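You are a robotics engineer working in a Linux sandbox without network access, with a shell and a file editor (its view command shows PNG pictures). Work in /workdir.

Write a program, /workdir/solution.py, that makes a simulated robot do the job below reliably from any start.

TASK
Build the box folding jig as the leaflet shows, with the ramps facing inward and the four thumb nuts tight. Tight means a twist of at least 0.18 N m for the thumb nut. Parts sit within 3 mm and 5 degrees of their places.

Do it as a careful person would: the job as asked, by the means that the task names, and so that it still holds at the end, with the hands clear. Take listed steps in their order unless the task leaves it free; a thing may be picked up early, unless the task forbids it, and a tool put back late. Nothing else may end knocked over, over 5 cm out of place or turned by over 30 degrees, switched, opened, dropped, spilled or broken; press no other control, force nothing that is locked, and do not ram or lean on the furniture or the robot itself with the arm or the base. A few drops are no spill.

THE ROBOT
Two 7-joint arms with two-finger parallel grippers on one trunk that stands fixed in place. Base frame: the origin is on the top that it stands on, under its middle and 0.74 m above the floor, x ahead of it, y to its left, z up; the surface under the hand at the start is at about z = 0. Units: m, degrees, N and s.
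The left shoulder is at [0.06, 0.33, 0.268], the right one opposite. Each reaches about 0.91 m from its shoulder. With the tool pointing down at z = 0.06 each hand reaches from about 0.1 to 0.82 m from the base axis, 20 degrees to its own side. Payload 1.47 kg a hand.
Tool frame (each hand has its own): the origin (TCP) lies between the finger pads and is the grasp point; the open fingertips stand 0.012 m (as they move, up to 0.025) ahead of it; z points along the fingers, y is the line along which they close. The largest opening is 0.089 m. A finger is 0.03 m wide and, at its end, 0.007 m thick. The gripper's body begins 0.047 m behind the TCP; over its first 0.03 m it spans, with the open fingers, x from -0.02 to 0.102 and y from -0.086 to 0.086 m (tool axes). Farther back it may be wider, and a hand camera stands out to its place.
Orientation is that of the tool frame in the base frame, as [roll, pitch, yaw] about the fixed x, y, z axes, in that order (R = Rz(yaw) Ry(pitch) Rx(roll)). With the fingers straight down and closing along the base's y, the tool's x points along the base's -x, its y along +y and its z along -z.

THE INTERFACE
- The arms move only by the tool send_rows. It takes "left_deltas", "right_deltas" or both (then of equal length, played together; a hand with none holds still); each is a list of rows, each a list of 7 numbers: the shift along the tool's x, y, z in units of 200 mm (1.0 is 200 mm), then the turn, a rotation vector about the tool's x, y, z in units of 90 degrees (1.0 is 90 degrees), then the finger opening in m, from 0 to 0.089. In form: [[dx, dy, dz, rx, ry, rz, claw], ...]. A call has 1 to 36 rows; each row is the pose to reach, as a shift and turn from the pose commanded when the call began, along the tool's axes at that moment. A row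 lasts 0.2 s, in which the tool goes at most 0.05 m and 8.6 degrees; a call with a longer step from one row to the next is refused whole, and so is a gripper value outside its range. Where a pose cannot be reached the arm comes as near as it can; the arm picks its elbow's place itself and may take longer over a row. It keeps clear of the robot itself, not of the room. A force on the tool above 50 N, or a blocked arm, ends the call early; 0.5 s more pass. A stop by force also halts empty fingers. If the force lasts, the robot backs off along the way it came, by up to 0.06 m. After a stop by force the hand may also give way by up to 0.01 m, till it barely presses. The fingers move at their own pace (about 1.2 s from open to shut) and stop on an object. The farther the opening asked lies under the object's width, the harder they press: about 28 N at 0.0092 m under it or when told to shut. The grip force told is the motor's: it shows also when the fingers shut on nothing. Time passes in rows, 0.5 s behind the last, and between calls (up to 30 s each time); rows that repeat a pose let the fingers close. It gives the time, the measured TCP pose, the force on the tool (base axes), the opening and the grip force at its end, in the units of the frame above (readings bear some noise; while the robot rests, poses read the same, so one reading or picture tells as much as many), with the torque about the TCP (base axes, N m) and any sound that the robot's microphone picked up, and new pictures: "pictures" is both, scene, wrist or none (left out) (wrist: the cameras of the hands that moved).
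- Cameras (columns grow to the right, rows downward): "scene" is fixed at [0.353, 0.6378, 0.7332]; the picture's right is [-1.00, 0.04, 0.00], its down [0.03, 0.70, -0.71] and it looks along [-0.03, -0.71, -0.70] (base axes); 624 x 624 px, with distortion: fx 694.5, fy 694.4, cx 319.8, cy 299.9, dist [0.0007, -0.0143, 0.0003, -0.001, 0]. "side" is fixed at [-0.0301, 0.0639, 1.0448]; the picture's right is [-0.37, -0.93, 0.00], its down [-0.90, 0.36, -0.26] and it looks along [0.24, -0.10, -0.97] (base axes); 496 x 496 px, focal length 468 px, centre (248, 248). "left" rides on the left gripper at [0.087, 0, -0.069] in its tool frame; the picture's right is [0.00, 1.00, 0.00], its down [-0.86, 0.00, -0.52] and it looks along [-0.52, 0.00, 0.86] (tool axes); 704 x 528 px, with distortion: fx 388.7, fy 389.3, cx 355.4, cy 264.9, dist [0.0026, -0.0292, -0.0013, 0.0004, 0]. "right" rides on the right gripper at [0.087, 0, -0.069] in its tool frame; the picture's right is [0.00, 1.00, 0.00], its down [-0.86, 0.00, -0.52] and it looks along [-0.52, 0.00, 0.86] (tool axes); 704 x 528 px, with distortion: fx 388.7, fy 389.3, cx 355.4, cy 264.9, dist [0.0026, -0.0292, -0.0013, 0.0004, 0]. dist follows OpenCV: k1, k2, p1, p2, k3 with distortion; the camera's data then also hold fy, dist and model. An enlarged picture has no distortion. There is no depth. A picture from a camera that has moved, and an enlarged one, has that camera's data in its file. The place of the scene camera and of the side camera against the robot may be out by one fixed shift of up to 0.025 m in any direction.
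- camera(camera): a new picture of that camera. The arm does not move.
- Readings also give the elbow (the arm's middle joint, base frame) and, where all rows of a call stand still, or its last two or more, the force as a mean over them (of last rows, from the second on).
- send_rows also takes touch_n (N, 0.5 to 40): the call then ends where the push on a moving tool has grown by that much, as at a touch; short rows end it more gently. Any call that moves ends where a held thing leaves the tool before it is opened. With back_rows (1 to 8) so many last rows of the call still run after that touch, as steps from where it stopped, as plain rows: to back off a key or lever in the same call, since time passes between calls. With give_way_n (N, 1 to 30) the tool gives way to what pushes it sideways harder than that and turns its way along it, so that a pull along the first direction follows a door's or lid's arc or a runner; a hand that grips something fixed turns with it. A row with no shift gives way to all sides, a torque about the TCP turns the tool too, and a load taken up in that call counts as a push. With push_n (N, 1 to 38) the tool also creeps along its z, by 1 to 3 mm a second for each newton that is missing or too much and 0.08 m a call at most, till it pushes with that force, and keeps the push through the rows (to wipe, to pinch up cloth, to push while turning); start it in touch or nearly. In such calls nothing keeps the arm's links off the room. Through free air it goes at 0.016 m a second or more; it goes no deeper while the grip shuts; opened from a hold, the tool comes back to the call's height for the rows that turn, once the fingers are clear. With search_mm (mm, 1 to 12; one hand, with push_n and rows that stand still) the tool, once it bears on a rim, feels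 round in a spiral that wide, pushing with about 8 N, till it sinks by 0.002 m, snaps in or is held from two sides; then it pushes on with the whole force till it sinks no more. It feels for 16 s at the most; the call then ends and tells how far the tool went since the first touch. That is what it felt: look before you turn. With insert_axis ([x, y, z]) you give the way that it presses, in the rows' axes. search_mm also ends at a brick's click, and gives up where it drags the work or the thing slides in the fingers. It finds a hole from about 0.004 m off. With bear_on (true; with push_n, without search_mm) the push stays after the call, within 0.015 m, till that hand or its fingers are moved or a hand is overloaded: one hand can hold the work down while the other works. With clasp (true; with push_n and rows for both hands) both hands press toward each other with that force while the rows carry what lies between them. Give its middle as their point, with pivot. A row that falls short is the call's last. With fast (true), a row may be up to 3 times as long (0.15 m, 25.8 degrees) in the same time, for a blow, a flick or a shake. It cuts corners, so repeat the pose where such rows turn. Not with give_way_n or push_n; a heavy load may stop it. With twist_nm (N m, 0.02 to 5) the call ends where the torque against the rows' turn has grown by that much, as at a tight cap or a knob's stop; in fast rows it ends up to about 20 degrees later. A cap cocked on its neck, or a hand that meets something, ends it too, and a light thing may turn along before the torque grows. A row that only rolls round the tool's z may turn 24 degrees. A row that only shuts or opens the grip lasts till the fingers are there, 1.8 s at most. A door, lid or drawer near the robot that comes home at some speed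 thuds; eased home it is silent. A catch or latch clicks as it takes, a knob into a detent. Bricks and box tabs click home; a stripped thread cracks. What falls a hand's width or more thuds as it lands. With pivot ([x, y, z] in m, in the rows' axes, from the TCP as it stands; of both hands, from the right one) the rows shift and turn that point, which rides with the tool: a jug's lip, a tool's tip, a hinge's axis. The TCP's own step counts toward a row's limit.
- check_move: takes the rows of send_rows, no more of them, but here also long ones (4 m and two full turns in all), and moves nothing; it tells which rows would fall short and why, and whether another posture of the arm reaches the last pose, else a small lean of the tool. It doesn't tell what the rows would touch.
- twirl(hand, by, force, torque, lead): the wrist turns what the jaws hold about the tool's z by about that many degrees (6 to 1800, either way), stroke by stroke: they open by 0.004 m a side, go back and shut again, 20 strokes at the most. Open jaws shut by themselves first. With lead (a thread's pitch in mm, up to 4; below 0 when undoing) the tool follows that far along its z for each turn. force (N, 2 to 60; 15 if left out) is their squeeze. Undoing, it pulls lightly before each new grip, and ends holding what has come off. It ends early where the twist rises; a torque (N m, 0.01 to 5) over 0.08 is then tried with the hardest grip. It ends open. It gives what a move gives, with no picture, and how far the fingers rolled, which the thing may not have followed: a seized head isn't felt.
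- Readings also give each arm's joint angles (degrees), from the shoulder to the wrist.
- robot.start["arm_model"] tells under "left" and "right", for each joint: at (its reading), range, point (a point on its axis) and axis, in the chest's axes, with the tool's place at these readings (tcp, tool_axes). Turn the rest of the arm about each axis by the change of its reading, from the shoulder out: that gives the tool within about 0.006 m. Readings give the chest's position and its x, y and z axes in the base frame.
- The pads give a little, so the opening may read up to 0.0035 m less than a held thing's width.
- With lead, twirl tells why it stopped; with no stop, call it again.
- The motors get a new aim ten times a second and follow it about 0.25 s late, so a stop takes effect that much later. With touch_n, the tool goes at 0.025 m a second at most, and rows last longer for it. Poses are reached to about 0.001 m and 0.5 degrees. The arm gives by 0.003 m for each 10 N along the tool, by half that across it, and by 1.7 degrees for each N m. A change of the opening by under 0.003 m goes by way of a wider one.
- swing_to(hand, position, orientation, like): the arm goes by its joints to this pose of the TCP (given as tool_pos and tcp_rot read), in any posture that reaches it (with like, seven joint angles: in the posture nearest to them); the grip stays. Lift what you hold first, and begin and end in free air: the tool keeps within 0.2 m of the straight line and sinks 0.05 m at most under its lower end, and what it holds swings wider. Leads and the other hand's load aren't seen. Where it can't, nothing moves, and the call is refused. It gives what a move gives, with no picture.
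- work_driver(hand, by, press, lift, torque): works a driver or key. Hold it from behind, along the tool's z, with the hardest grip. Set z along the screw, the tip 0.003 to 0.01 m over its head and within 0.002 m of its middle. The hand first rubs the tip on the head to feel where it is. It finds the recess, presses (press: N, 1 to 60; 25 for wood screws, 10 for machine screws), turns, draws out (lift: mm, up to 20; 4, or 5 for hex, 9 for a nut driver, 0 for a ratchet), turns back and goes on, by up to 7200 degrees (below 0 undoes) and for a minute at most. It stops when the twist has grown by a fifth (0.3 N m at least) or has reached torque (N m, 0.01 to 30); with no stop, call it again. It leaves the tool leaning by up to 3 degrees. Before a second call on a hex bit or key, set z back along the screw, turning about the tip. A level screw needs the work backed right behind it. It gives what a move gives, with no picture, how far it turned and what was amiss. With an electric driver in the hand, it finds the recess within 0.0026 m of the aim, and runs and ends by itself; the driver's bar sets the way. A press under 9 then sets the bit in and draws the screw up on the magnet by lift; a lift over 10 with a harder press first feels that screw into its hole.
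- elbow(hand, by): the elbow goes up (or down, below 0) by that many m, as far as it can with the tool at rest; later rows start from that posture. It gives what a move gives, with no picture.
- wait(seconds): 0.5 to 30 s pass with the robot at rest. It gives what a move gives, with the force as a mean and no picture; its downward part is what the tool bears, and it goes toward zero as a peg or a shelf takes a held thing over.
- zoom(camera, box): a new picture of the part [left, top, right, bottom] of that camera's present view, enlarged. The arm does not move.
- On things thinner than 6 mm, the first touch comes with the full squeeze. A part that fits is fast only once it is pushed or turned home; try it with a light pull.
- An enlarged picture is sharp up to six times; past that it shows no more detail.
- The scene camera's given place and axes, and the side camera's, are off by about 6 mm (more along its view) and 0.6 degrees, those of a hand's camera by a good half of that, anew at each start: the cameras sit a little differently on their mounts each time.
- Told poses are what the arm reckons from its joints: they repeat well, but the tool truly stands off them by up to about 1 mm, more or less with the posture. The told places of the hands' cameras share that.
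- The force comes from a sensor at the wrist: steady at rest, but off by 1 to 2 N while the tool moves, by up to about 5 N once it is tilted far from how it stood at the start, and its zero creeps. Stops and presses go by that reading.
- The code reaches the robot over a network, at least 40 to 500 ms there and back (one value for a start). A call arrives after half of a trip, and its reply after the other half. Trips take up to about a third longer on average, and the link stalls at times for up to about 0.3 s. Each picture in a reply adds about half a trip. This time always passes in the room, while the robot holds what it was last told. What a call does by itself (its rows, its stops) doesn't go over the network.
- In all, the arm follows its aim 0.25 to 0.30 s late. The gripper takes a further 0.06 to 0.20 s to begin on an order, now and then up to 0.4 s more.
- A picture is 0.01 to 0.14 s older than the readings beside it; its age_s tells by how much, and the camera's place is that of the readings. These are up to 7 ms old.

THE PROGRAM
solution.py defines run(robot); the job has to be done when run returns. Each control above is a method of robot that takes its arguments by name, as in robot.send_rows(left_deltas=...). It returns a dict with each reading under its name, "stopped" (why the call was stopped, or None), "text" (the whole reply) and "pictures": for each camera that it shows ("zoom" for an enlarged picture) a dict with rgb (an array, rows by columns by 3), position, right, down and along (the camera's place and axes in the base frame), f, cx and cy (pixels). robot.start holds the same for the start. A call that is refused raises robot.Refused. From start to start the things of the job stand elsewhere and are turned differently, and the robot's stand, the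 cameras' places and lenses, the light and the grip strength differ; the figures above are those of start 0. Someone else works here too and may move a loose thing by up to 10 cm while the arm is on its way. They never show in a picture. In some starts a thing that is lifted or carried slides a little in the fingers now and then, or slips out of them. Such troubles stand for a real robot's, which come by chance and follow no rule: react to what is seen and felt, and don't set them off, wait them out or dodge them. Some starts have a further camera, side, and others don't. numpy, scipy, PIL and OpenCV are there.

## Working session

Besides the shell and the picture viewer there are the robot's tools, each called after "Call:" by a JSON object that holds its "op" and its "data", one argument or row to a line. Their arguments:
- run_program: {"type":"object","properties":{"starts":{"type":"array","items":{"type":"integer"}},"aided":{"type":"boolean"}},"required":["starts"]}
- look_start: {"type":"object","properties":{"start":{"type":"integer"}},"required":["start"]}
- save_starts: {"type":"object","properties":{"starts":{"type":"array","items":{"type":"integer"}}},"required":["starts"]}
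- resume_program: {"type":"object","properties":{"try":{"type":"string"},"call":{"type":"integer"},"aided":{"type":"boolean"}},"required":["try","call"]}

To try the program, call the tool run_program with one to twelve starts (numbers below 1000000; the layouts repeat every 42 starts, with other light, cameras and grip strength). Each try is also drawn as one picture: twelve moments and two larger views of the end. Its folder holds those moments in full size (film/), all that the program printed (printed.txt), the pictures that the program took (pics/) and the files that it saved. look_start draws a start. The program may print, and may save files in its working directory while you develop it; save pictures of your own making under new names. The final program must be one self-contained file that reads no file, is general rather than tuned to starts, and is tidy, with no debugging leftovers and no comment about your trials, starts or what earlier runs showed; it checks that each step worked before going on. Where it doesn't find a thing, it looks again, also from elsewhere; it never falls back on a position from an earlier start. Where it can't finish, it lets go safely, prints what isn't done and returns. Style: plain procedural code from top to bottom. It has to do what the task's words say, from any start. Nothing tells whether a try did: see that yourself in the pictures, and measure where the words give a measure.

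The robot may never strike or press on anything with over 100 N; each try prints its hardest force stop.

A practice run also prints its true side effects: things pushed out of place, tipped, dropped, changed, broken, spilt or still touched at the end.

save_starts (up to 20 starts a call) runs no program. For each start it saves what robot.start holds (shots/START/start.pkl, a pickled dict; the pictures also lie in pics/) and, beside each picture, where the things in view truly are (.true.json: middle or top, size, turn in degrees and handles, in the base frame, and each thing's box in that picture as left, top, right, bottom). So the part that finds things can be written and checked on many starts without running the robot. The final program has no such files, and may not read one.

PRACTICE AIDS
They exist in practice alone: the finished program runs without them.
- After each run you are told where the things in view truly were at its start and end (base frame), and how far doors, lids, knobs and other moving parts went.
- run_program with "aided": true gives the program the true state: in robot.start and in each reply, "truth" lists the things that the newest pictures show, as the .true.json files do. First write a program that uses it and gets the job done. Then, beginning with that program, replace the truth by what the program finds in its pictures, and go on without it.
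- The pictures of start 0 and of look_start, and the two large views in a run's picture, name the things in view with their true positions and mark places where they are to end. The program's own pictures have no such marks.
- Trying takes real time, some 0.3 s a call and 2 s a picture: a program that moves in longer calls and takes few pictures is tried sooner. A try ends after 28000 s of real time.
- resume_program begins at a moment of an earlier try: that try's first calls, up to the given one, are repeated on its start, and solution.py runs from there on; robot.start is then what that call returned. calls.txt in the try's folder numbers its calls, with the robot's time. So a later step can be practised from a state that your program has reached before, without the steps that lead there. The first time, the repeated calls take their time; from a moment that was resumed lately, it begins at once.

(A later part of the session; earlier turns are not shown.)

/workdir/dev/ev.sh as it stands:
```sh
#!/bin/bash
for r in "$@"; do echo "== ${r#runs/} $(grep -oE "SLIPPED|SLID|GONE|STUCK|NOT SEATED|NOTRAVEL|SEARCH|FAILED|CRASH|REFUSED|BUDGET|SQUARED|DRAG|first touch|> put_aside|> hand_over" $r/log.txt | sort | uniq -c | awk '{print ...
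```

Call:
{"op": "run_program", "data": {
  "starts": [172,160,145,148,149,151,155,156,157,158,161,163]
}}

```text
start 172: the program ran to its end; ended at 1545 s after 452 calls; force stops 0; side effects: none; picture: runs/035_start172/film.png
truly, at the start (base frame, m): jig base middle [0.255, -0.17, 0.036], turned 98.0 degrees; long fence middle [0.495, 0.182, 0.033], turned -112.0 degrees; short fence middle [0.346, 0.088, 0.03], turned 86.0 degrees; long fence middle [0.216, 0.187, 0.026], turned -160.0 degrees; short fence middle [0.192, 0.038, 0.027], turned -28.0 degrees; corner clamp middle [0.422, -0.387, 0.014], turned 150.0 degrees; corner clamp middle [0.434, -0.566, 0.006], turned 89.0 degrees; corner clamp middle [0.134, -0.447, 0.006], turned 27.0 degrees; corner clamp middle [0.252, -0.416, 0.014], turned -128.0 degrees; thumb nut middle [0.348, -0.521, 0.012], turned -72.0 degrees; thumb nut middle [0.257, -0.579, 0.007], turned -86.0 degrees; thumb nut middle [0.269, -0.504, 0.015], turned 13.0 degrees; thumb nut middle [0.432, -0.164, 0.007], turned -46.0 degrees; fence board middle [0.368, 0.085, 0.004], turned -90.0 degrees; jig leaflet middle [0.617, -0.181, 0.133], turned -91.0 degrees; red t-shirt middle [0.09, -0.893, 0.011], its own corners (two of the hem, then the upper outer ends) [[0.118, -1.003, 0.013], [0.043, -1.002, 0.007], [0.024, -0.923, 0.009], [0.154, -0.922, 0.011]], the middle of its top edge [0.095, -1.005, 0.009], 29% lying open
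truly, at the end (base frame, m): jig base middle [0.255, -0.17, 0.036], turned 98.0 degrees; long fence middle [0.177, -0.181, 0.054], turned 99.0 degrees; short fence middle [0.269, -0.267, 0.05], turned -171.0 degrees; long fence middle [0.332, -0.158, 0.054], turned -82.0 degrees; short fence middle [0.24, -0.073, 0.05], turned 8.0 degrees; corner clamp middle [0.333, -0.246, 0.05], turned -82.0 degrees; corner clamp middle [0.177, -0.094, 0.05], turned 98.0 degrees; corner clamp middle [0.201, -0.265, 0.05], turned -172.0 degrees; corner clamp middle [0.308, -0.075, 0.05], turned 8.0 degrees; thumb nut middle [0.189, -0.282, 0.063], turned -126.0 degrees; thumb nut middle [0.32, -0.058, 0.063], turned -20.0 degrees; thumb nut middle [0.349, -0.258, 0.063], turned 42.0 degrees; thumb nut middle [0.16, -0.082, 0.063], turned -69.0 degrees; clamp board middle [0.368, -0.425, 0.004], turned -90.0 degrees
The jig is built and its four thumb nuts are tight.

start 160: the program ran to its end; ended at 1715 s after 466 calls; force stops 0; side effects: none; picture: runs/035_start160/film.png
truly, at the start (base frame, m): jig base middle [0.283, -0.275, 0.036], turned -167.0 degrees; long fence middle [0.559, 0.034, 0.026], turned -130.0 degrees; short fence middle [0.382, 0.017, 0.03], turned 117.0 degrees; long fence middle [0.27, 0.079, 0.034], turned -107.0 degrees; short fence middle [0.159, 0.013, 0.027], turned 114.0 degrees; corner clamp middle [0.31, -0.588, 0.014], turned -39.0 degrees; corner clamp middle [0.312, -0.469, 0.014], turned -171.0 degrees; corner clamp middle [0.117, -0.626, 0.006], turned -25.0 degrees; corner clamp middle [0.199, -0.463, 0.014], turned 65.0 degrees; thumb nut middle [0.082, -0.501, 0.007], turned 108.0 degrees; thumb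 nut middle [0.584, -0.577, 0.007], turned -67.0 degrees; thumb nut middle [0.399, -0.675, 0.007], turned -36.0 degrees; thumb nut middle [0.477, -0.672, 0.007], turned -83.0 degrees; fence board middle [0.318, -0.015, 0.004], turned -90.0 degrees; jig leaflet middle [0.573, -0.296, 0.133], turned -90.0 degrees; red t-shirt middle [0.04, -0.993, 0.011], its own corners (two of the hem, then the upper outer ends) [[0.068, -1.103, 0.013], [-0.007, -1.102, 0.007], [-0.026, -1.023, 0.009], [0.104, -1.022, 0.011]], the middle of its top edge [0.045, -1.105, 0.009], 29% lying open
truly, at the end (base frame, m): jig base middle [0.283, -0.275, 0.036], turned -167.0 degrees; long fence middle [0.301, -0.351, 0.054], turned -167.0 degrees; short fence middle [0.379, -0.253, 0.05], turned -77.0 degrees; long fence middle [0.266, -0.199, 0.054], turned 13.0 degrees; short fence middle [0.188, -0.297, 0.05], turned 103.0 degrees; corner clamp middle [0.184, -0.229, 0.05], turned 103.0 degrees; corner clamp middle [0.382, -0.319, 0.05], turned -77.0 degrees; corner clamp middle [0.353, -0.191, 0.05], turned 13.0 degrees; corner clamp middle [0.214, -0.358, 0.05], turned -167.0 degrees; thumb nut middle [0.203, -0.376, 0.063], turned -139.0 degrees; thumb nut middle [0.363, -0.173, 0.063], turned 19.0 degrees; thumb nut middle [0.166, -0.218, 0.063], turned -167.0 degrees; thumb nut middle [0.399, -0.331, 0.063], turned -103.0 degrees; clamp board middle [0.318, -0.525, 0.004], turned -90.0 degrees
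The jig is built and its four thumb nuts are tight.

start 145: the program ran to its end; ended at 1798 s after 419 calls; force stops 0; side effects: none; picture: runs/035_start145/film.png
truly, at the start (base frame, m): jig base middle [0.327, -0.133, 0.036], turned -1.0 degrees; long fence middle [0.535, 0.104, 0.031], turned -7.0 degrees; short fence middle [0.379, 0.108, 0.03], turned -92.0 degrees; long fence middle [0.311, 0.11, 0.034], turned -92.0 degrees; short fence middle [0.115, 0.078, 0.022], turned 30.0 degrees; corner clamp middle [0.555, -0.504, 0.006], turned -101.0 degrees; corner clamp middle [0.33, -0.557, 0.006], turned 27.0 degrees; corner clamp middle [0.288, -0.301, 0.006], turned -162.0 degrees; corner clamp middle [0.156, -0.511, 0.006], turned -116.0 degrees; thumb nut middle [0.458, -0.344, 0.015], turned 9.0 degrees; thumb nut middle [0.531, -0.571, 0.007], turned -97.0 degrees; thumb nut middle [0.162, -0.288, 0.007], turned 60.0 degrees; thumb nut middle [0.436, -0.282, 0.007], turned -92.0 degrees; clamp board middle [0.368, -0.425, 0.004], turned -90.0 degrees; jig leaflet middle [0.608, -0.17, 0.133], turned -90.0 degrees; fence board middle [0.345, 0.109, 0.004], turned -92.0 degrees
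truly, at the end (base frame, m): jig base middle [0.328, -0.136, 0.036], turned 0.0 degrees; long fence middle [0.328, -0.058, 0.054], turned 0.0 degrees; short fence middle [0.426, -0.136, 0.05], turned -89.0 degrees; long fence middle [0.329, -0.214, 0.054], turned -179.0 degrees; short fence middle [0.231, -0.136, 0.05], turned 90.0 degrees; corner clamp middle [0.416, -0.201, 0.05], turned -90.0 degrees; corner clamp middle [0.414, -0.069, 0.05], turned 1.0 degrees; corner clamp middle [0.243, -0.202, 0.05], turned -180.0 degrees; corner clamp middle [0.242, -0.07, 0.05], turned 90.0 degrees; thumb nut middle [0.43, -0.216, 0.063], turned 8.0 degrees; thumb nut middle [0.429, -0.054, 0.063], turned -37.0 degrees; thumb nut middle [0.228, -0.218, 0.063], turned 58.0 degrees; thumb nut middle [0.227, -0.056, 0.063], turned -3.0 degrees; clamp board middle [0.368, -0.425, 0.004], turned -90.0 degrees
The jig is built and its four thumb nuts are tight.

start 148: the program ran to its end; ended at 1347 s after 345 calls; force stops 0; side effects: none; picture: runs/035_start148/film.png
truly, at the start (base frame, m): jig base middle [0.348, 0.13, 0.036], turned -90.0 degrees; long fence middle [0.466, 0.39, 0.034], turned -91.0 degrees; short fence middle [0.399, 0.458, 0.03], turned -91.0 degrees; long fence middle [0.33, 0.394, 0.034], turned -91.0 degrees; short fence middle [0.235, 0.371, 0.03], turned -136.0 degrees; corner clamp middle [0.64, -0.123, 0.006], turned -170.0 degrees; corner clamp middle [0.217, -0.064, 0.012], turned -19.0 degrees; corner clamp middle [0.521, -0.284, 0.006], turned 161.0 degrees; corner clamp middle [0.319, -0.279, 0.006], turned 45.0 degrees; thumb nut middle [0.203, 0.0, 0.007], turned -90.0 degrees; thumb nut middle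 [0.145, -0.184, 0.007], turned -108.0 degrees; thumb nut middle [0.494, -0.162, 0.015], turned -11.0 degrees; thumb nut middle [0.234, -0.203, 0.015], turned 45.0 degrees; clamp board middle [0.368, -0.125, 0.004], turned -90.0 degrees; jig leaflet middle [0.621, 0.141, 0.133], turned -93.0 degrees; fence board middle [0.364, 0.393, 0.004], turned -91.0 degrees
truly, at the end (base frame, m): jig base middle [0.347, 0.13, 0.036], turned -90.0 degrees; long fence middle [0.269, 0.13, 0.054], turned 90.0 degrees; short fence middle [0.346, 0.032, 0.05], turned 180.0 degrees; long fence middle [0.425, 0.13, 0.054], turned -90.0 degrees; short fence middle [0.348, 0.228, 0.05], turned 0.0 degrees; corner clamp middle [0.414, 0.217, 0.05], turned 0.0 degrees; corner clamp middle [0.414, 0.044, 0.05], turned -90.0 degrees; corner clamp middle [0.282, 0.217, 0.05], turned 90.0 degrees; corner clamp middle [0.282, 0.045, 0.05], turned -180.0 degrees; thumb nut middle [0.429, 0.231, 0.063], turned -90.0 degrees; thumb nut middle [0.267, 0.232, 0.063], turned 132.0 degrees; thumb nut middle [0.428, 0.029, 0.063], turned 16.0 degrees; thumb nut middle [0.266, 0.03, 0.063], turned 43.0 degrees; yellow t-shirt middle [0.3, -0.593, 0.011], its own corners (two of the hem, then the upper outer ends) [[0.328, -0.703, 0.013], [0.253, -0.702, 0.007], [0.234, -0.623, 0.009], [0.364, -0.622, 0.011]], the middle of its top edge [0.305, -0.704, 0.009], 28% lying open; fence board middle [0.364, 0.393, 0.004], turned -91.0 degrees; red t-shirt middle [0.09, -0.593, 0.011], its own corners (two of the hem, then the upper outer ends) [[0.118, -0.703, 0.013], [0.043, -0.702, 0.007], [0.024, -0.623, 0.009], [0.154, -0.622, 0.011]], the middle of its top edge [0.095, -0.705, 0.009], 29% lying open
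The jig is built and its four thumb nuts are tight.

start 149: the program ran to its end; ended at 1466 s after 401 calls; force stops 0; side effects: none; picture: runs/035_start149/film.png
truly, at the start (base frame, m): jig base middle [0.274, -0.141, 0.036], turned -3.0 degrees; long fence middle [0.533, 0.195, 0.026], turned -50.0 degrees; short fence middle [0.402, 0.085, 0.03], turned -90.0 degrees; long fence middle [0.138, 0.075, 0.026], turned -124.0 degrees; short fence middle [0.312, 0.128, 0.03], turned -32.0 degrees; corner clamp middle [0.529, -0.466, 0.011], turned -128.0 degrees; corner clamp middle [0.402, -0.381, 0.014], turned -90.0 degrees; corner clamp middle [0.172, -0.396, 0.006], turned 23.0 degrees; corner clamp middle [0.275, -0.471, 0.014], turned 131.0 degrees; thumb nut middle [0.452, -0.477, 0.015], turned 74.0 degrees; thumb nut middle [0.551, -0.544, 0.007], turned -149.0 degrees; thumb nut middle [0.173, -0.318, 0.007], turned -16.0 degrees; thumb nut middle [0.451, -0.567, 0.007], turned 19.0 degrees; jig leaflet middle [0.617, -0.166, 0.133], turned -91.0 degrees; clamp board middle [0.368, -0.425, 0.004], turned -90.0 degrees; fence board middle [0.368, 0.085, 0.004], turned -90.0 degrees
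truly, at the end (base frame, m): jig base middle [0.274, -0.141, 0.036], turned -3.0 degrees; long fence middle [0.278, -0.064, 0.054], turned -3.0 degrees; short fence middle [0.176, -0.135, 0.05], turned 87.0 degrees; long fence middle [0.27, -0.22, 0.054], turned 177.0 degrees; short fence middle [0.372, -0.147, 0.05], turned -93.0 degrees; corner clamp middle [0.357, -0.212, 0.05], turned -93.0 degrees; corner clamp middle [0.192, -0.07, 0.05], turned 87.0 degrees; corner clamp middle [0.184, -0.202, 0.05], turned 176.0 degrees; corner clamp middle [0.364, -0.08, 0.05], turned -3.0 degrees; thumb nut middle [0.379, -0.066, 0.063], turned 132.0 degrees; thumb nut middle [0.177, -0.055, 0.063], turned -78.0 degrees; thumb nut middle [0.168, -0.217, 0.063], turned 11.0 degrees; thumb nut middle [0.37, -0.228, 0.063], turned 90.0 degrees; clamp board middle [0.368, -0.425, 0.004], turned -90.0 degrees
The jig is built and its four thumb nuts are tight.

start 151: the program ran to its end; ended at 163 s after 75 calls; force stops 0; side effects: jig long0 is still touched; picture: runs/035_start151/film.png
truly, at the start (base frame, m): jig base middle [0.348, -0.27, 0.036], turned -90.0 degrees; long fence middle [0.554, 0.076, 0.015], turned 104.0 degrees; short fence middle [0.399, 0.003, 0.03], turned -91.0 degrees; long fence middle [0.331, 0.004, 0.034], turned -91.0 degrees; short fence middle [0.258, 0.085, 0.03], turned -96.0 degrees; corner clamp middle [0.604, -0.548, 0.006], turned 4.0 degrees; corner clamp middle [0.418, -0.68, 0.006], turned 10.0 degrees; corner clamp middle [0.403, -0.547, 0.014], turned 164.0 degrees; corner clamp middle [0.186, -0.37, 0.006], turned -84.0 degrees; thumb nut middle [0.319, -0.463, 0.015], turned 59.0 degrees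; thumb nut middle [0.473, -0.483, 0.015], turned -95.0 degrees; thumb nut middle [0.331, -0.726, 0.007], turned 120.0 degrees; thumb nut middle [0.132, -0.548, 0.007], turned 5.0 degrees; fence board middle [0.365, 0.004, 0.004], turned -91.0 degrees; jig leaflet middle [0.62, -0.259, 0.133], turned -90.0 degrees; red t-shirt middle [0.09, -0.993, 0.011], its own corners (two of the hem, then the upper outer ends) [[0.118, -1.103, 0.013], [0.043, -1.102, 0.007], [0.024, -1.023, 0.009], [0.154, -1.022, 0.011]], the middle of its top edge [0.095, -1.105, 0.009], 29% lying open
truly, at the end (base frame, m): jig base middle [0.348, -0.27, 0.036], turned -90.0 degrees; long fence middle [0.554, 0.077, 0.085], turned 105.0 degrees; short fence middle [0.399, 0.003, 0.03], turned -91.0 degrees; long fence middle [0.426, -0.27, 0.054], turned -90.0 degrees; corner clamp middle [0.604, -0.548, 0.006], turned 4.0 degrees; corner clamp middle [0.418, -0.68, 0.006], turned 10.0 degrees; corner clamp middle [0.403, -0.547, 0.014], turned 164.0 degrees; corner clamp middle [0.186, -0.37, 0.006], turned -84.0 degrees; thumb nut middle [0.319, -0.463, 0.015], turned 59.0 degrees; thumb nut middle [0.473, -0.483, 0.015], turned -95.0 degrees; thumb nut middle [0.331, -0.726, 0.007], turned 120.0 degrees; thumb nut middle [0.132, -0.548, 0.007], turned 5.0 degrees; jig leaflet middle [0.62, -0.259, 0.133], turned -90.0 degrees; fence board middle [0.365, 0.004, 0.004], turned -91.0 degrees; clamp board middle [0.368, -0.525, 0.004], turned -90.0 degrees
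CRASH

start 155: the program ran to its end; ended at 140 s after 62 calls; force stops 0; side effects: jig long0 is still touched; picture: runs/035_start155/film.png
truly, at the start (base frame, m): jig base middle [0.348, 0.13, 0.036], turned -90.0 degrees; long fence middle [0.548, 0.481, 0.015], turned -83.0 degrees; short fence middle [0.402, 0.385, 0.03], turned -90.0 degrees; long fence middle [0.334, 0.385, 0.034], turned -90.0 degrees; short fence middle [0.178, 0.423, 0.015], turned -83.0 degrees; corner clamp middle [0.471, -0.161, 0.014], turned -18.0 degrees; corner clamp middle [0.481, -0.273, 0.006], turned -151.0 degrees; corner clamp middle [0.408, -0.057, 0.014], turned 34.0 degrees; corner clamp middle [0.254, -0.264, 0.006], turned 165.0 degrees; thumb nut middle [0.579, -0.132, 0.007], turned 152.0 degrees; thumb nut middle [0.128, 0.154, 0.007], turned -153.0 degrees; thumb nut middle [0.175, -0.155, 0.007], turned -104.0 degrees; thumb nut middle [0.111, 0.017, 0.007], turned -14.0 degrees; clamp board middle [0.368, -0.125, 0.004], turned -90.0 degrees; jig leaflet middle [0.628, 0.128, 0.133], turned -90.0 degrees; fence board middle [0.368, 0.385, 0.004], turned -90.0 degrees
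truly, at the end (base frame, m): jig base middle [0.348, 0.13, 0.036], turned -90.0 degrees; long fence middle [0.548, 0.481, 0.084], turned -83.0 degrees; short fence middle [0.402, 0.385, 0.03], turned -90.0 degrees; long fence middle [0.426, 0.13, 0.054], turned -90.0 degrees; short fence middle [0.178, 0.423, 0.015], turned -83.0 degrees; corner clamp middle [0.471, -0.161, 0.014], turned -18.0 degrees; corner clamp middle [0.481, -0.273, 0.006], turned -151.0 degrees; corner clamp middle [0.408, -0.057, 0.014], turned 34.0 degrees; corner clamp middle [0.254, -0.264, 0.006], turned 165.0 degrees; thumb nut middle [0.579, -0.132, 0.007], turned 152.0 degrees; thumb nut middle [0.128, 0.154, 0.007], turned -153.0 degrees; thumb nut middle [0.175, -0.155, 0.007], turned -104.0 degrees; thumb nut middle [0.111, 0.017, 0.007], turned -14.0 degrees; fence board middle [0.368, 0.385, 0.004], turned -90.0 degrees; jig leaflet middle [0.628, 0.128, 0.133], turned -90.0 degrees; yellow t-shirt middle [0.3, -0.593, 0.011], its own corners (two of the hem, then the upper outer ends) [[0.328, -0.703, 0.013], [0.253, -0.702, 0.007], [0.234, -0.623, 0.009], [0.364, -0.622, 0.011]], the middle of its top edge [0.305, -0.704, 0.009], 28% lying open
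CRASH

start 156: the program ran to its end; ended at 1627 s after 383 calls; force stops 0; side effects: none; picture: runs/035_start156/film.png
truly, at the start (base frame, m): jig base middle [0.348, -0.22, 0.036], turned -90.0 degrees; long fence middle [0.47, 0.035, 0.034], turned -90.0 degrees; short fence middle [0.384, 0.049, 0.03], turned 54.0 degrees; long fence middle [0.116, -0.1, 0.026], turned 89.0 degrees; short fence middle [0.194, 0.054, 0.027], turned -23.0 degrees; corner clamp middle [0.47, -0.519, 0.014], turned -90.0 degrees; corner clamp middle [0.554, -0.583, 0.006], turned 83.0 degrees; corner clamp middle [0.398, -0.658, 0.006], turned 174.0 degrees; corner clamp middle [0.365, -0.419, 0.014], turned 99.0 degrees; thumb nut middle [0.434, -0.432, 0.015], turned 32.0 degrees; thumb nut middle [0.56, -0.477, 0.007], turned -116.0 degrees; thumb nut middle [0.176, -0.331, 0.007], turned 57.0 degrees; thumb nut middle [0.188, -0.489, 0.007], turned -158.0 degrees; fence board middle [0.368, 0.035, 0.004], turned -90.0 degrees; jig leaflet middle [0.622, -0.203, 0.133], turned -92.0 degrees; clamp board middle [0.368, -0.475, 0.004], turned -90.0 degrees
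truly, at the end (base frame, m): jig base middle [0.346, -0.221, 0.036], turned -89.0 degrees; long fence middle [0.425, -0.22, 0.054], turned -89.0 degrees; short fence middle [0.345, -0.123, 0.05], turned 1.0 degrees; long fence middle [0.268, -0.222, 0.054], turned 91.0 degrees; short fence middle [0.348, -0.318, 0.05], turned -179.0 degrees; corner clamp middle [0.414, -0.305, 0.05], turned -89.0 degrees; corner clamp middle [0.279, -0.135, 0.05], turned 90.0 degrees; corner clamp middle [0.412, -0.134, 0.05], turned 1.0 degrees; corner clamp middle [0.281, -0.308, 0.05], turned -180.0 degrees; thumb nut middle [0.425, -0.118, 0.063], turned 78.0 degrees; thumb nut middle [0.263, -0.121, 0.063], turned -11.0 degrees; thumb nut middle [0.267, -0.323, 0.063], turned 97.0 degrees; thumb nut middle [0.429, -0.32, 0.063], turned -116.0 degrees; clamp board middle [0.368, -0.475, 0.004], turned -90.0 degrees
The jig is built and its four thumb nuts are tight.

start 157: the program ran to its end; ended at 1518 s after 423 calls; force stops 0; side effects: none; picture: runs/035_start157/film.png
truly, at the start (base frame, m): jig base middle [0.348, -0.17, 0.036], turned -90.0 degrees; long fence middle [0.485, 0.169, 0.034], turned -79.0 degrees; short fence middle [0.43, 0.014, 0.03], turned 149.0 degrees; long fence middle [0.108, 0.074, 0.026], turned 73.0 degrees; short fence middle [0.33, 0.127, 0.03], turned 82.0 degrees; corner clamp middle [0.315, -0.444, 0.014], turned 25.0 degrees; corner clamp middle [0.301, -0.352, 0.014], turned -4.0 degrees; corner clamp middle [0.214, -0.352, 0.012], turned 50.0 degrees; corner clamp middle [0.095, -0.469, 0.006], turned 56.0 degrees; thumb nut middle [0.319, -0.553, 0.007], turned -129.0 degrees; thumb nut middle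 [0.25, -0.533, 0.007], turned -11.0 degrees; thumb nut middle [0.196, -0.059, 0.007], turned -89.0 degrees; thumb nut middle [0.241, -0.443, 0.015], turned 113.0 degrees; jig leaflet middle [0.61, -0.15, 0.133], turned -90.0 degrees; fence board middle [0.368, 0.085, 0.004], turned -90.0 degrees; red t-shirt middle [0.09, -0.893, 0.011], its own corners (two of the hem, then the upper outer ends) [[0.118, -1.003, 0.013], [0.043, -1.002, 0.007], [0.024, -0.923, 0.009], [0.154, -0.922, 0.011]], the middle of its top edge [0.095, -1.005, 0.009], 29% lying open
truly, at the end (base frame, m): jig base middle [0.348, -0.17, 0.036], turned -90.0 degrees; long fence middle [0.425, -0.17, 0.054], turned -90.0 degrees; short fence middle [0.348, -0.268, 0.05], turned 180.0 degrees; long fence middle [0.27, -0.17, 0.054], turned 90.0 degrees; short fence middle [0.348, -0.071, 0.05], turned 0.0 degrees; corner clamp middle [0.282, -0.083, 0.05], turned 90.0 degrees; corner clamp middle [0.415, -0.084, 0.05], turned 0.0 degrees; corner clamp middle [0.414, -0.256, 0.05], turned -90.0 degrees; corner clamp middle [0.282, -0.256, 0.05], turned -180.0 degrees; thumb nut middle [0.428, -0.271, 0.063], turned -140.0 degrees; thumb nut middle [0.266, -0.271, 0.063], turned -39.0 degrees; thumb nut middle [0.429, -0.069, 0.063], turned -165.0 degrees; thumb nut middle [0.267, -0.069, 0.063], turned -131.0 degrees; clamp board middle [0.368, -0.425, 0.004], turned -90.0 degrees
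The jig is built and its four thumb nuts are tight.

start 158: the program ran to its end; ended at 1363 s after 376 calls; force stops 0; side effects: none; picture: runs/035_start158/film.png
truly, at the start (base frame, m): jig base middle [0.348, 0.03, 0.036], turned -90.0 degrees; long fence middle [0.47, 0.285, 0.034], turned -90.0 degrees; short fence middle [0.402, 0.285, 0.03], turned -90.0 degrees; long fence middle [0.334, 0.285, 0.034], turned -90.0 degrees; short fence middle [0.223, 0.233, 0.03], turned -168.0 degrees; corner clamp middle [0.488, -0.378, 0.006], turned 51.0 degrees; corner clamp middle [0.149, -0.002, 0.006], turned -113.0 degrees; corner clamp middle [0.165, -0.243, 0.006], turned 74.0 degrees; corner clamp middle [0.327, -0.259, 0.014], turned 71.0 degrees; thumb nut middle [0.303, -0.16, 0.015], turned 33.0 degrees; thumb nut middle [0.257, -0.261, 0.015], turned 97.0 degrees; thumb nut middle [0.413, -0.295, 0.015], turned -88.0 degrees; thumb nut middle [0.118, -0.1, 0.007], turned 133.0 degrees; fence board middle [0.368, 0.285, 0.004], turned -90.0 degrees; jig leaflet middle [0.608, 0.03, 0.133], turned -90.0 degrees; clamp board middle [0.368, -0.225, 0.004], turned -90.0 degrees
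truly, at the end (base frame, m): jig base middle [0.347, 0.03, 0.036], turned -90.0 degrees; long fence middle [0.426, 0.03, 0.054], turned -90.0 degrees; short fence middle [0.347, -0.068, 0.05], turned 180.0 degrees; long fence middle [0.27, 0.031, 0.054], turned 90.0 degrees; short fence middle [0.347, 0.129, 0.05], turned 0.0 degrees; corner clamp middle [0.414, 0.117, 0.05], turned 0.0 degrees; corner clamp middle [0.413, -0.055, 0.05], turned -90.0 degrees; corner clamp middle [0.282, -0.056, 0.05], turned 180.0 degrees; corner clamp middle [0.281, 0.117, 0.05], turned 90.0 degrees; thumb nut middle [0.429, 0.131, 0.063], turned 47.0 degrees; thumb nut middle [0.266, -0.07, 0.063], turned 142.0 degrees; thumb nut middle [0.428, -0.071, 0.063], turned -72.0 degrees; thumb nut middle [0.267, 0.132, 0.063], turned 150.0 degrees; yellow t-shirt middle [0.3, -0.693, 0.011], its own corners (two of the hem, then the upper outer ends) [[0.328, -0.803, 0.013], [0.253, -0.802, 0.007], [0.234, -0.723, 0.009], [0.364, -0.722, 0.011]], the middle of its top edge [0.305, -0.804, 0.009], 28% lying open; fence board middle [0.368, 0.285, 0.004], turned -90.0 degrees; red t-shirt middle [0.09, -0.693, 0.011], its own corners (two of the hem, then the upper outer ends) [[0.118, -0.803, 0.013], [0.043, -0.802, 0.007], [0.024, -0.723, 0.009], [0.154, -0.722, 0.011]], the middle of its top edge [0.095, -0.805, 0.009], 29% lying open
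The jig is built and its four thumb nuts are tight.

start 161: the program ran to its end; ended at 1488 s after 394 calls; force stops 0; side effects: none; picture: runs/035_start161/film.png
truly, at the start (base frame, m): jig base middle [0.298, -0.22, 0.036], turned -90.0 degrees; long fence middle [0.422, 0.065, 0.034], turned 82.0 degrees; short fence middle [0.103, -0.078, 0.022], turned 110.0 degrees; long fence middle [0.294, 0.057, 0.034], turned 67.0 degrees; short fence middle [0.168, 0.076, 0.029], turned -30.0 degrees; corner clamp middle [0.518, -0.608, 0.006], turned 162.0 degrees; corner clamp middle [0.294, -0.455, 0.014], turned 92.0 degrees; corner clamp middle [0.028, -0.515, 0.006], turned 33.0 degrees; corner clamp middle [0.261, -0.542, 0.014], turned -31.0 degrees; thumb nut middle [0.438, -0.468, 0.015], turned -76.0 degrees; thumb nut middle [0.252, -0.646, 0.007], turned -116.0 degrees; thumb nut middle [0.113, -0.487, 0.007], turned 70.0 degrees; thumb nut middle [0.576, -0.513, 0.007], turned 58.0 degrees; jig leaflet middle [0.578, -0.216, 0.133], turned -90.0 degrees; fence board middle [0.318, 0.035, 0.004], turned -90.0 degrees; red t-shirt middle [0.04, -0.943, 0.011], its own corners (two of the hem, then the upper outer ends) [[0.068, -1.053, 0.013], [-0.008, -1.052, 0.007], [-0.026, -0.973, 0.009], [0.103, -0.972, 0.011]], the middle of its top edge [0.045, -1.055, 0.009], 29% lying open
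truly, at the end (base frame, m): jig base middle [0.298, -0.22, 0.036], turned -90.0 degrees; long fence middle [0.375, -0.22, 0.054], turned -90.0 degrees; short fence middle [0.298, -0.318, 0.05], turned -180.0 degrees; long fence middle [0.22, -0.221, 0.054], turned 90.0 degrees; short fence middle [0.298, -0.122, 0.05], turned 0.0 degrees; corner clamp middle [0.364, -0.133, 0.05], turned 0.0 degrees; corner clamp middle [0.365, -0.306, 0.05], turned -91.0 degrees; corner clamp middle [0.232, -0.305, 0.05], turned -180.0 degrees; corner clamp middle [0.232, -0.134, 0.05], turned 90.0 degrees; thumb nut middle [0.379, -0.119, 0.063], turned -31.0 degrees; thumb nut middle [0.379, -0.321, 0.063], turned -70.0 degrees; thumb nut middle [0.217, -0.119, 0.063], turned -64.0 degrees; thumb nut middle [0.217, -0.321, 0.063], turned 103.0 degrees; clamp board middle [0.318, -0.475, 0.004], turned -90.0 degrees
The jig is built and its four thumb nuts are tight.

start 163: the program ran to its end; ended at 1465 s after 374 calls; force stops 0; side effects: none; picture: runs/035_start163/film.png
truly, at the start (base frame, m): jig base middle [0.348, 0.03, 0.036], turned -90.0 degrees; long fence middle [0.47, 0.285, 0.034], turned -90.0 degrees; short fence middle [0.402, 0.285, 0.03], turned -90.0 degrees; long fence middle [0.334, 0.285, 0.034], turned -90.0 degrees; short fence middle [0.222, 0.273, 0.029], turned 176.0 degrees; corner clamp middle [0.48, -0.329, 0.012], turned 160.0 degrees; corner clamp middle [0.449, -0.142, 0.014], turned 176.0 degrees; corner clamp middle [0.309, -0.337, 0.012], turned 153.0 degrees; corner clamp middle [0.584, -0.253, 0.006], turned -10.0 degrees; thumb nut middle [0.67, -0.229, 0.007], turned -108.0 degrees; thumb nut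 middle [0.23, -0.209, 0.015], turned -27.0 degrees; thumb nut middle [0.142, -0.083, 0.007], turned 87.0 degrees; thumb nut middle [0.195, -0.076, 0.007], turned -59.0 degrees; jig leaflet middle [0.608, 0.03, 0.133], turned -90.0 degrees; clamp board middle [0.368, -0.225, 0.004], turned -90.0 degrees; fence board middle [0.368, 0.285, 0.004], turned -90.0 degrees
truly, at the end (base frame, m): jig base middle [0.347, 0.03, 0.036], turned -90.0 degrees; long fence middle [0.425, 0.029, 0.054], turned -90.0 degrees; short fence middle [0.347, -0.069, 0.05], turned -180.0 degrees; long fence middle [0.269, 0.03, 0.054], turned 90.0 degrees; short fence middle [0.347, 0.128, 0.05], turned 0.0 degrees; corner clamp middle [0.413, -0.056, 0.05], turned -90.0 degrees; corner clamp middle [0.281, -0.056, 0.05], turned -179.0 degrees; corner clamp middle [0.413, 0.116, 0.05], turned 0.0 degrees; corner clamp middle [0.281, 0.117, 0.05], turned 90.0 degrees; thumb nut middle [0.266, 0.131, 0.063], turned -21.0 degrees; thumb nut middle [0.266, -0.071, 0.063], turned -60.0 degrees; thumb nut middle [0.428, -0.071, 0.063], turned 73.0 degrees; thumb nut middle [0.428, 0.131, 0.063], turned -1.0 degrees; yellow t-shirt middle [0.3, -0.693, 0.011], its own corners (two of the hem, then the upper outer ends) [[0.328, -0.803, 0.013], [0.253, -0.802, 0.007], [0.234, -0.723, 0.009], [0.364, -0.722, 0.011]], the middle of its top edge [0.305, -0.804, 0.009], 28% lying open; fence board middle [0.368, 0.285, 0.004], turned -90.0 degrees; red t-shirt middle [0.09, -0.693, 0.011], its own corners (two of the hem, then the upper outer ends) [[0.118, -0.803, 0.013], [0.043, -0.802, 0.007], [0.024, -0.723, 0.009], [0.154, -0.722, 0.011]], the middle of its top edge [0.095, -0.805, 0.009],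 29% lying open
The jig is built and its four thumb nuts are tight.
```

```bash
cd /workdir; dev/ev.sh runs/035_*; tail -32 runs/035_start151/log.txt | cut -c1-200; tail -3 runs/035_start155/log.txt
```

```text
== 035_start145 >put_aside:2 REFUSED:1  END 2007
== 035_start148 >put_aside:1 SLID:2  END 1532
== 035_start149 >put_aside:1 FAILED:1 GONE:1  END 1724
== 035_start151 >hand_over:1 >put_aside:1 CRASH:1 FAILED:1 GONE:1 SEARCH:1      try: _run(robot); _log('END',int(_time.time()-_T0))
== 035_start155 >hand_over:1 >put_aside:1 CRASH:1      try: _run(robot); _log('END',int(_time.time()-_T0))
== 035_start156 REFUSED:1 SEARCH:1 SLIPPED:1 firsttouch:1  END 1797
== 035_start157 >put_aside:2 FAILED:1 GONE:1 REFUSED:1 SEARCH:3 SLID:1 SLIPPED:3 firsttouch:1  END 1700
== 035_start158 >put_aside:1 REFUSED:1  END 1499
== 035_start160 >put_aside:1 NOTRAVEL:1 REFUSED:1 SEARCH:1 SLID:2 SLIPPED:1 firsttouch:1  END 1946
== 035_start161 REFUSED:2 firsttouch:1  END 1714
== 035_start163 SLID:1 firsttouch:2  END 1593
== 035_start172 >put_aside:1 FAILED:1 GONE:1 REFUSED:1  END 1796
#73 send_ l t=160.9 [554.5, 76.0, 24.9] [-179.9, 0.1, 104.6] F [0.1, 0.2, 0.4] Tz 0.0 w 51.6   [297]
#74 send_ l t=162.5 [554.4, 76.2, 94.8] [-179.9, 0.1, 104.5] F [0.2, -0.1, -1.3] Tz 0.02 w 51.6   [298]
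#75 camera left [0.9/299]
  < hold q0.84 [0.1 0.4 0.4] 0.4
> put_aside lo[554.8  76.3  84.6] y105 t90 in l
> hand_over lo[554.8  76.3  84.6] y105 t90 in l
CRASH Traceback (most recent call last):
  File "solution.py", line 1875, in run
    try: _run(robot); _log('END',int(_time.time()-_T0))
         ~~~~^^^^^^^
  File "solution.py", line 1805, in run
    complete(job, kind)
    ~~~~~~~~^^^^^^^^^^^
  File "solution.py", line 1767, in complete
    deliver(job, held[0], kind)
    ~~~~~~~^^^^^^^^^^^^^^^^^^^^
  File "solution.py", line 1621, in deliver
    elif not (put_aside(job, part, (0,), part.kind == "nut") or hand_over(job, part) or put_aside(job, part)):
                                                                ~~~~~~~~~^^^^^^^^^^^
  File "solution.py", line 1852, in g
    r=f(job,*a,**k)
  File "solution.py", line 1591, in hand_over
    for _, give, take in meetings(job, part)[:3]:
                         ~~~~~~~~^^^^^^^^^^^
  File "solution.py", line 1575, in meetings
    give_costs, give_postures = reach_options(job, giver, gives, gives @ frame((0, 0, -LIFT)), solids, None)
                                ~~~~~~~~~~~~~^^^^^^^^^^^^^^^^^^^^^^^^^^^^^^^^^^^^^^^^^^^^^^^^^^^^^^^^^^^^^^^
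  File "solution.py", line 414, in reach_options
    costs[good] = np.where((gaps > LEAST_GAPS).all(1), cost, np.inf)
                            ^^^^^^^^^^^^^^^^^
ValueError: operands could not be broadcast together with shapes (623,4) (5,) 

                            ^^^^^^^^^^^^^^^^^
ValueError: operands could not be broadcast together with shapes (577,4) (5,) 
```

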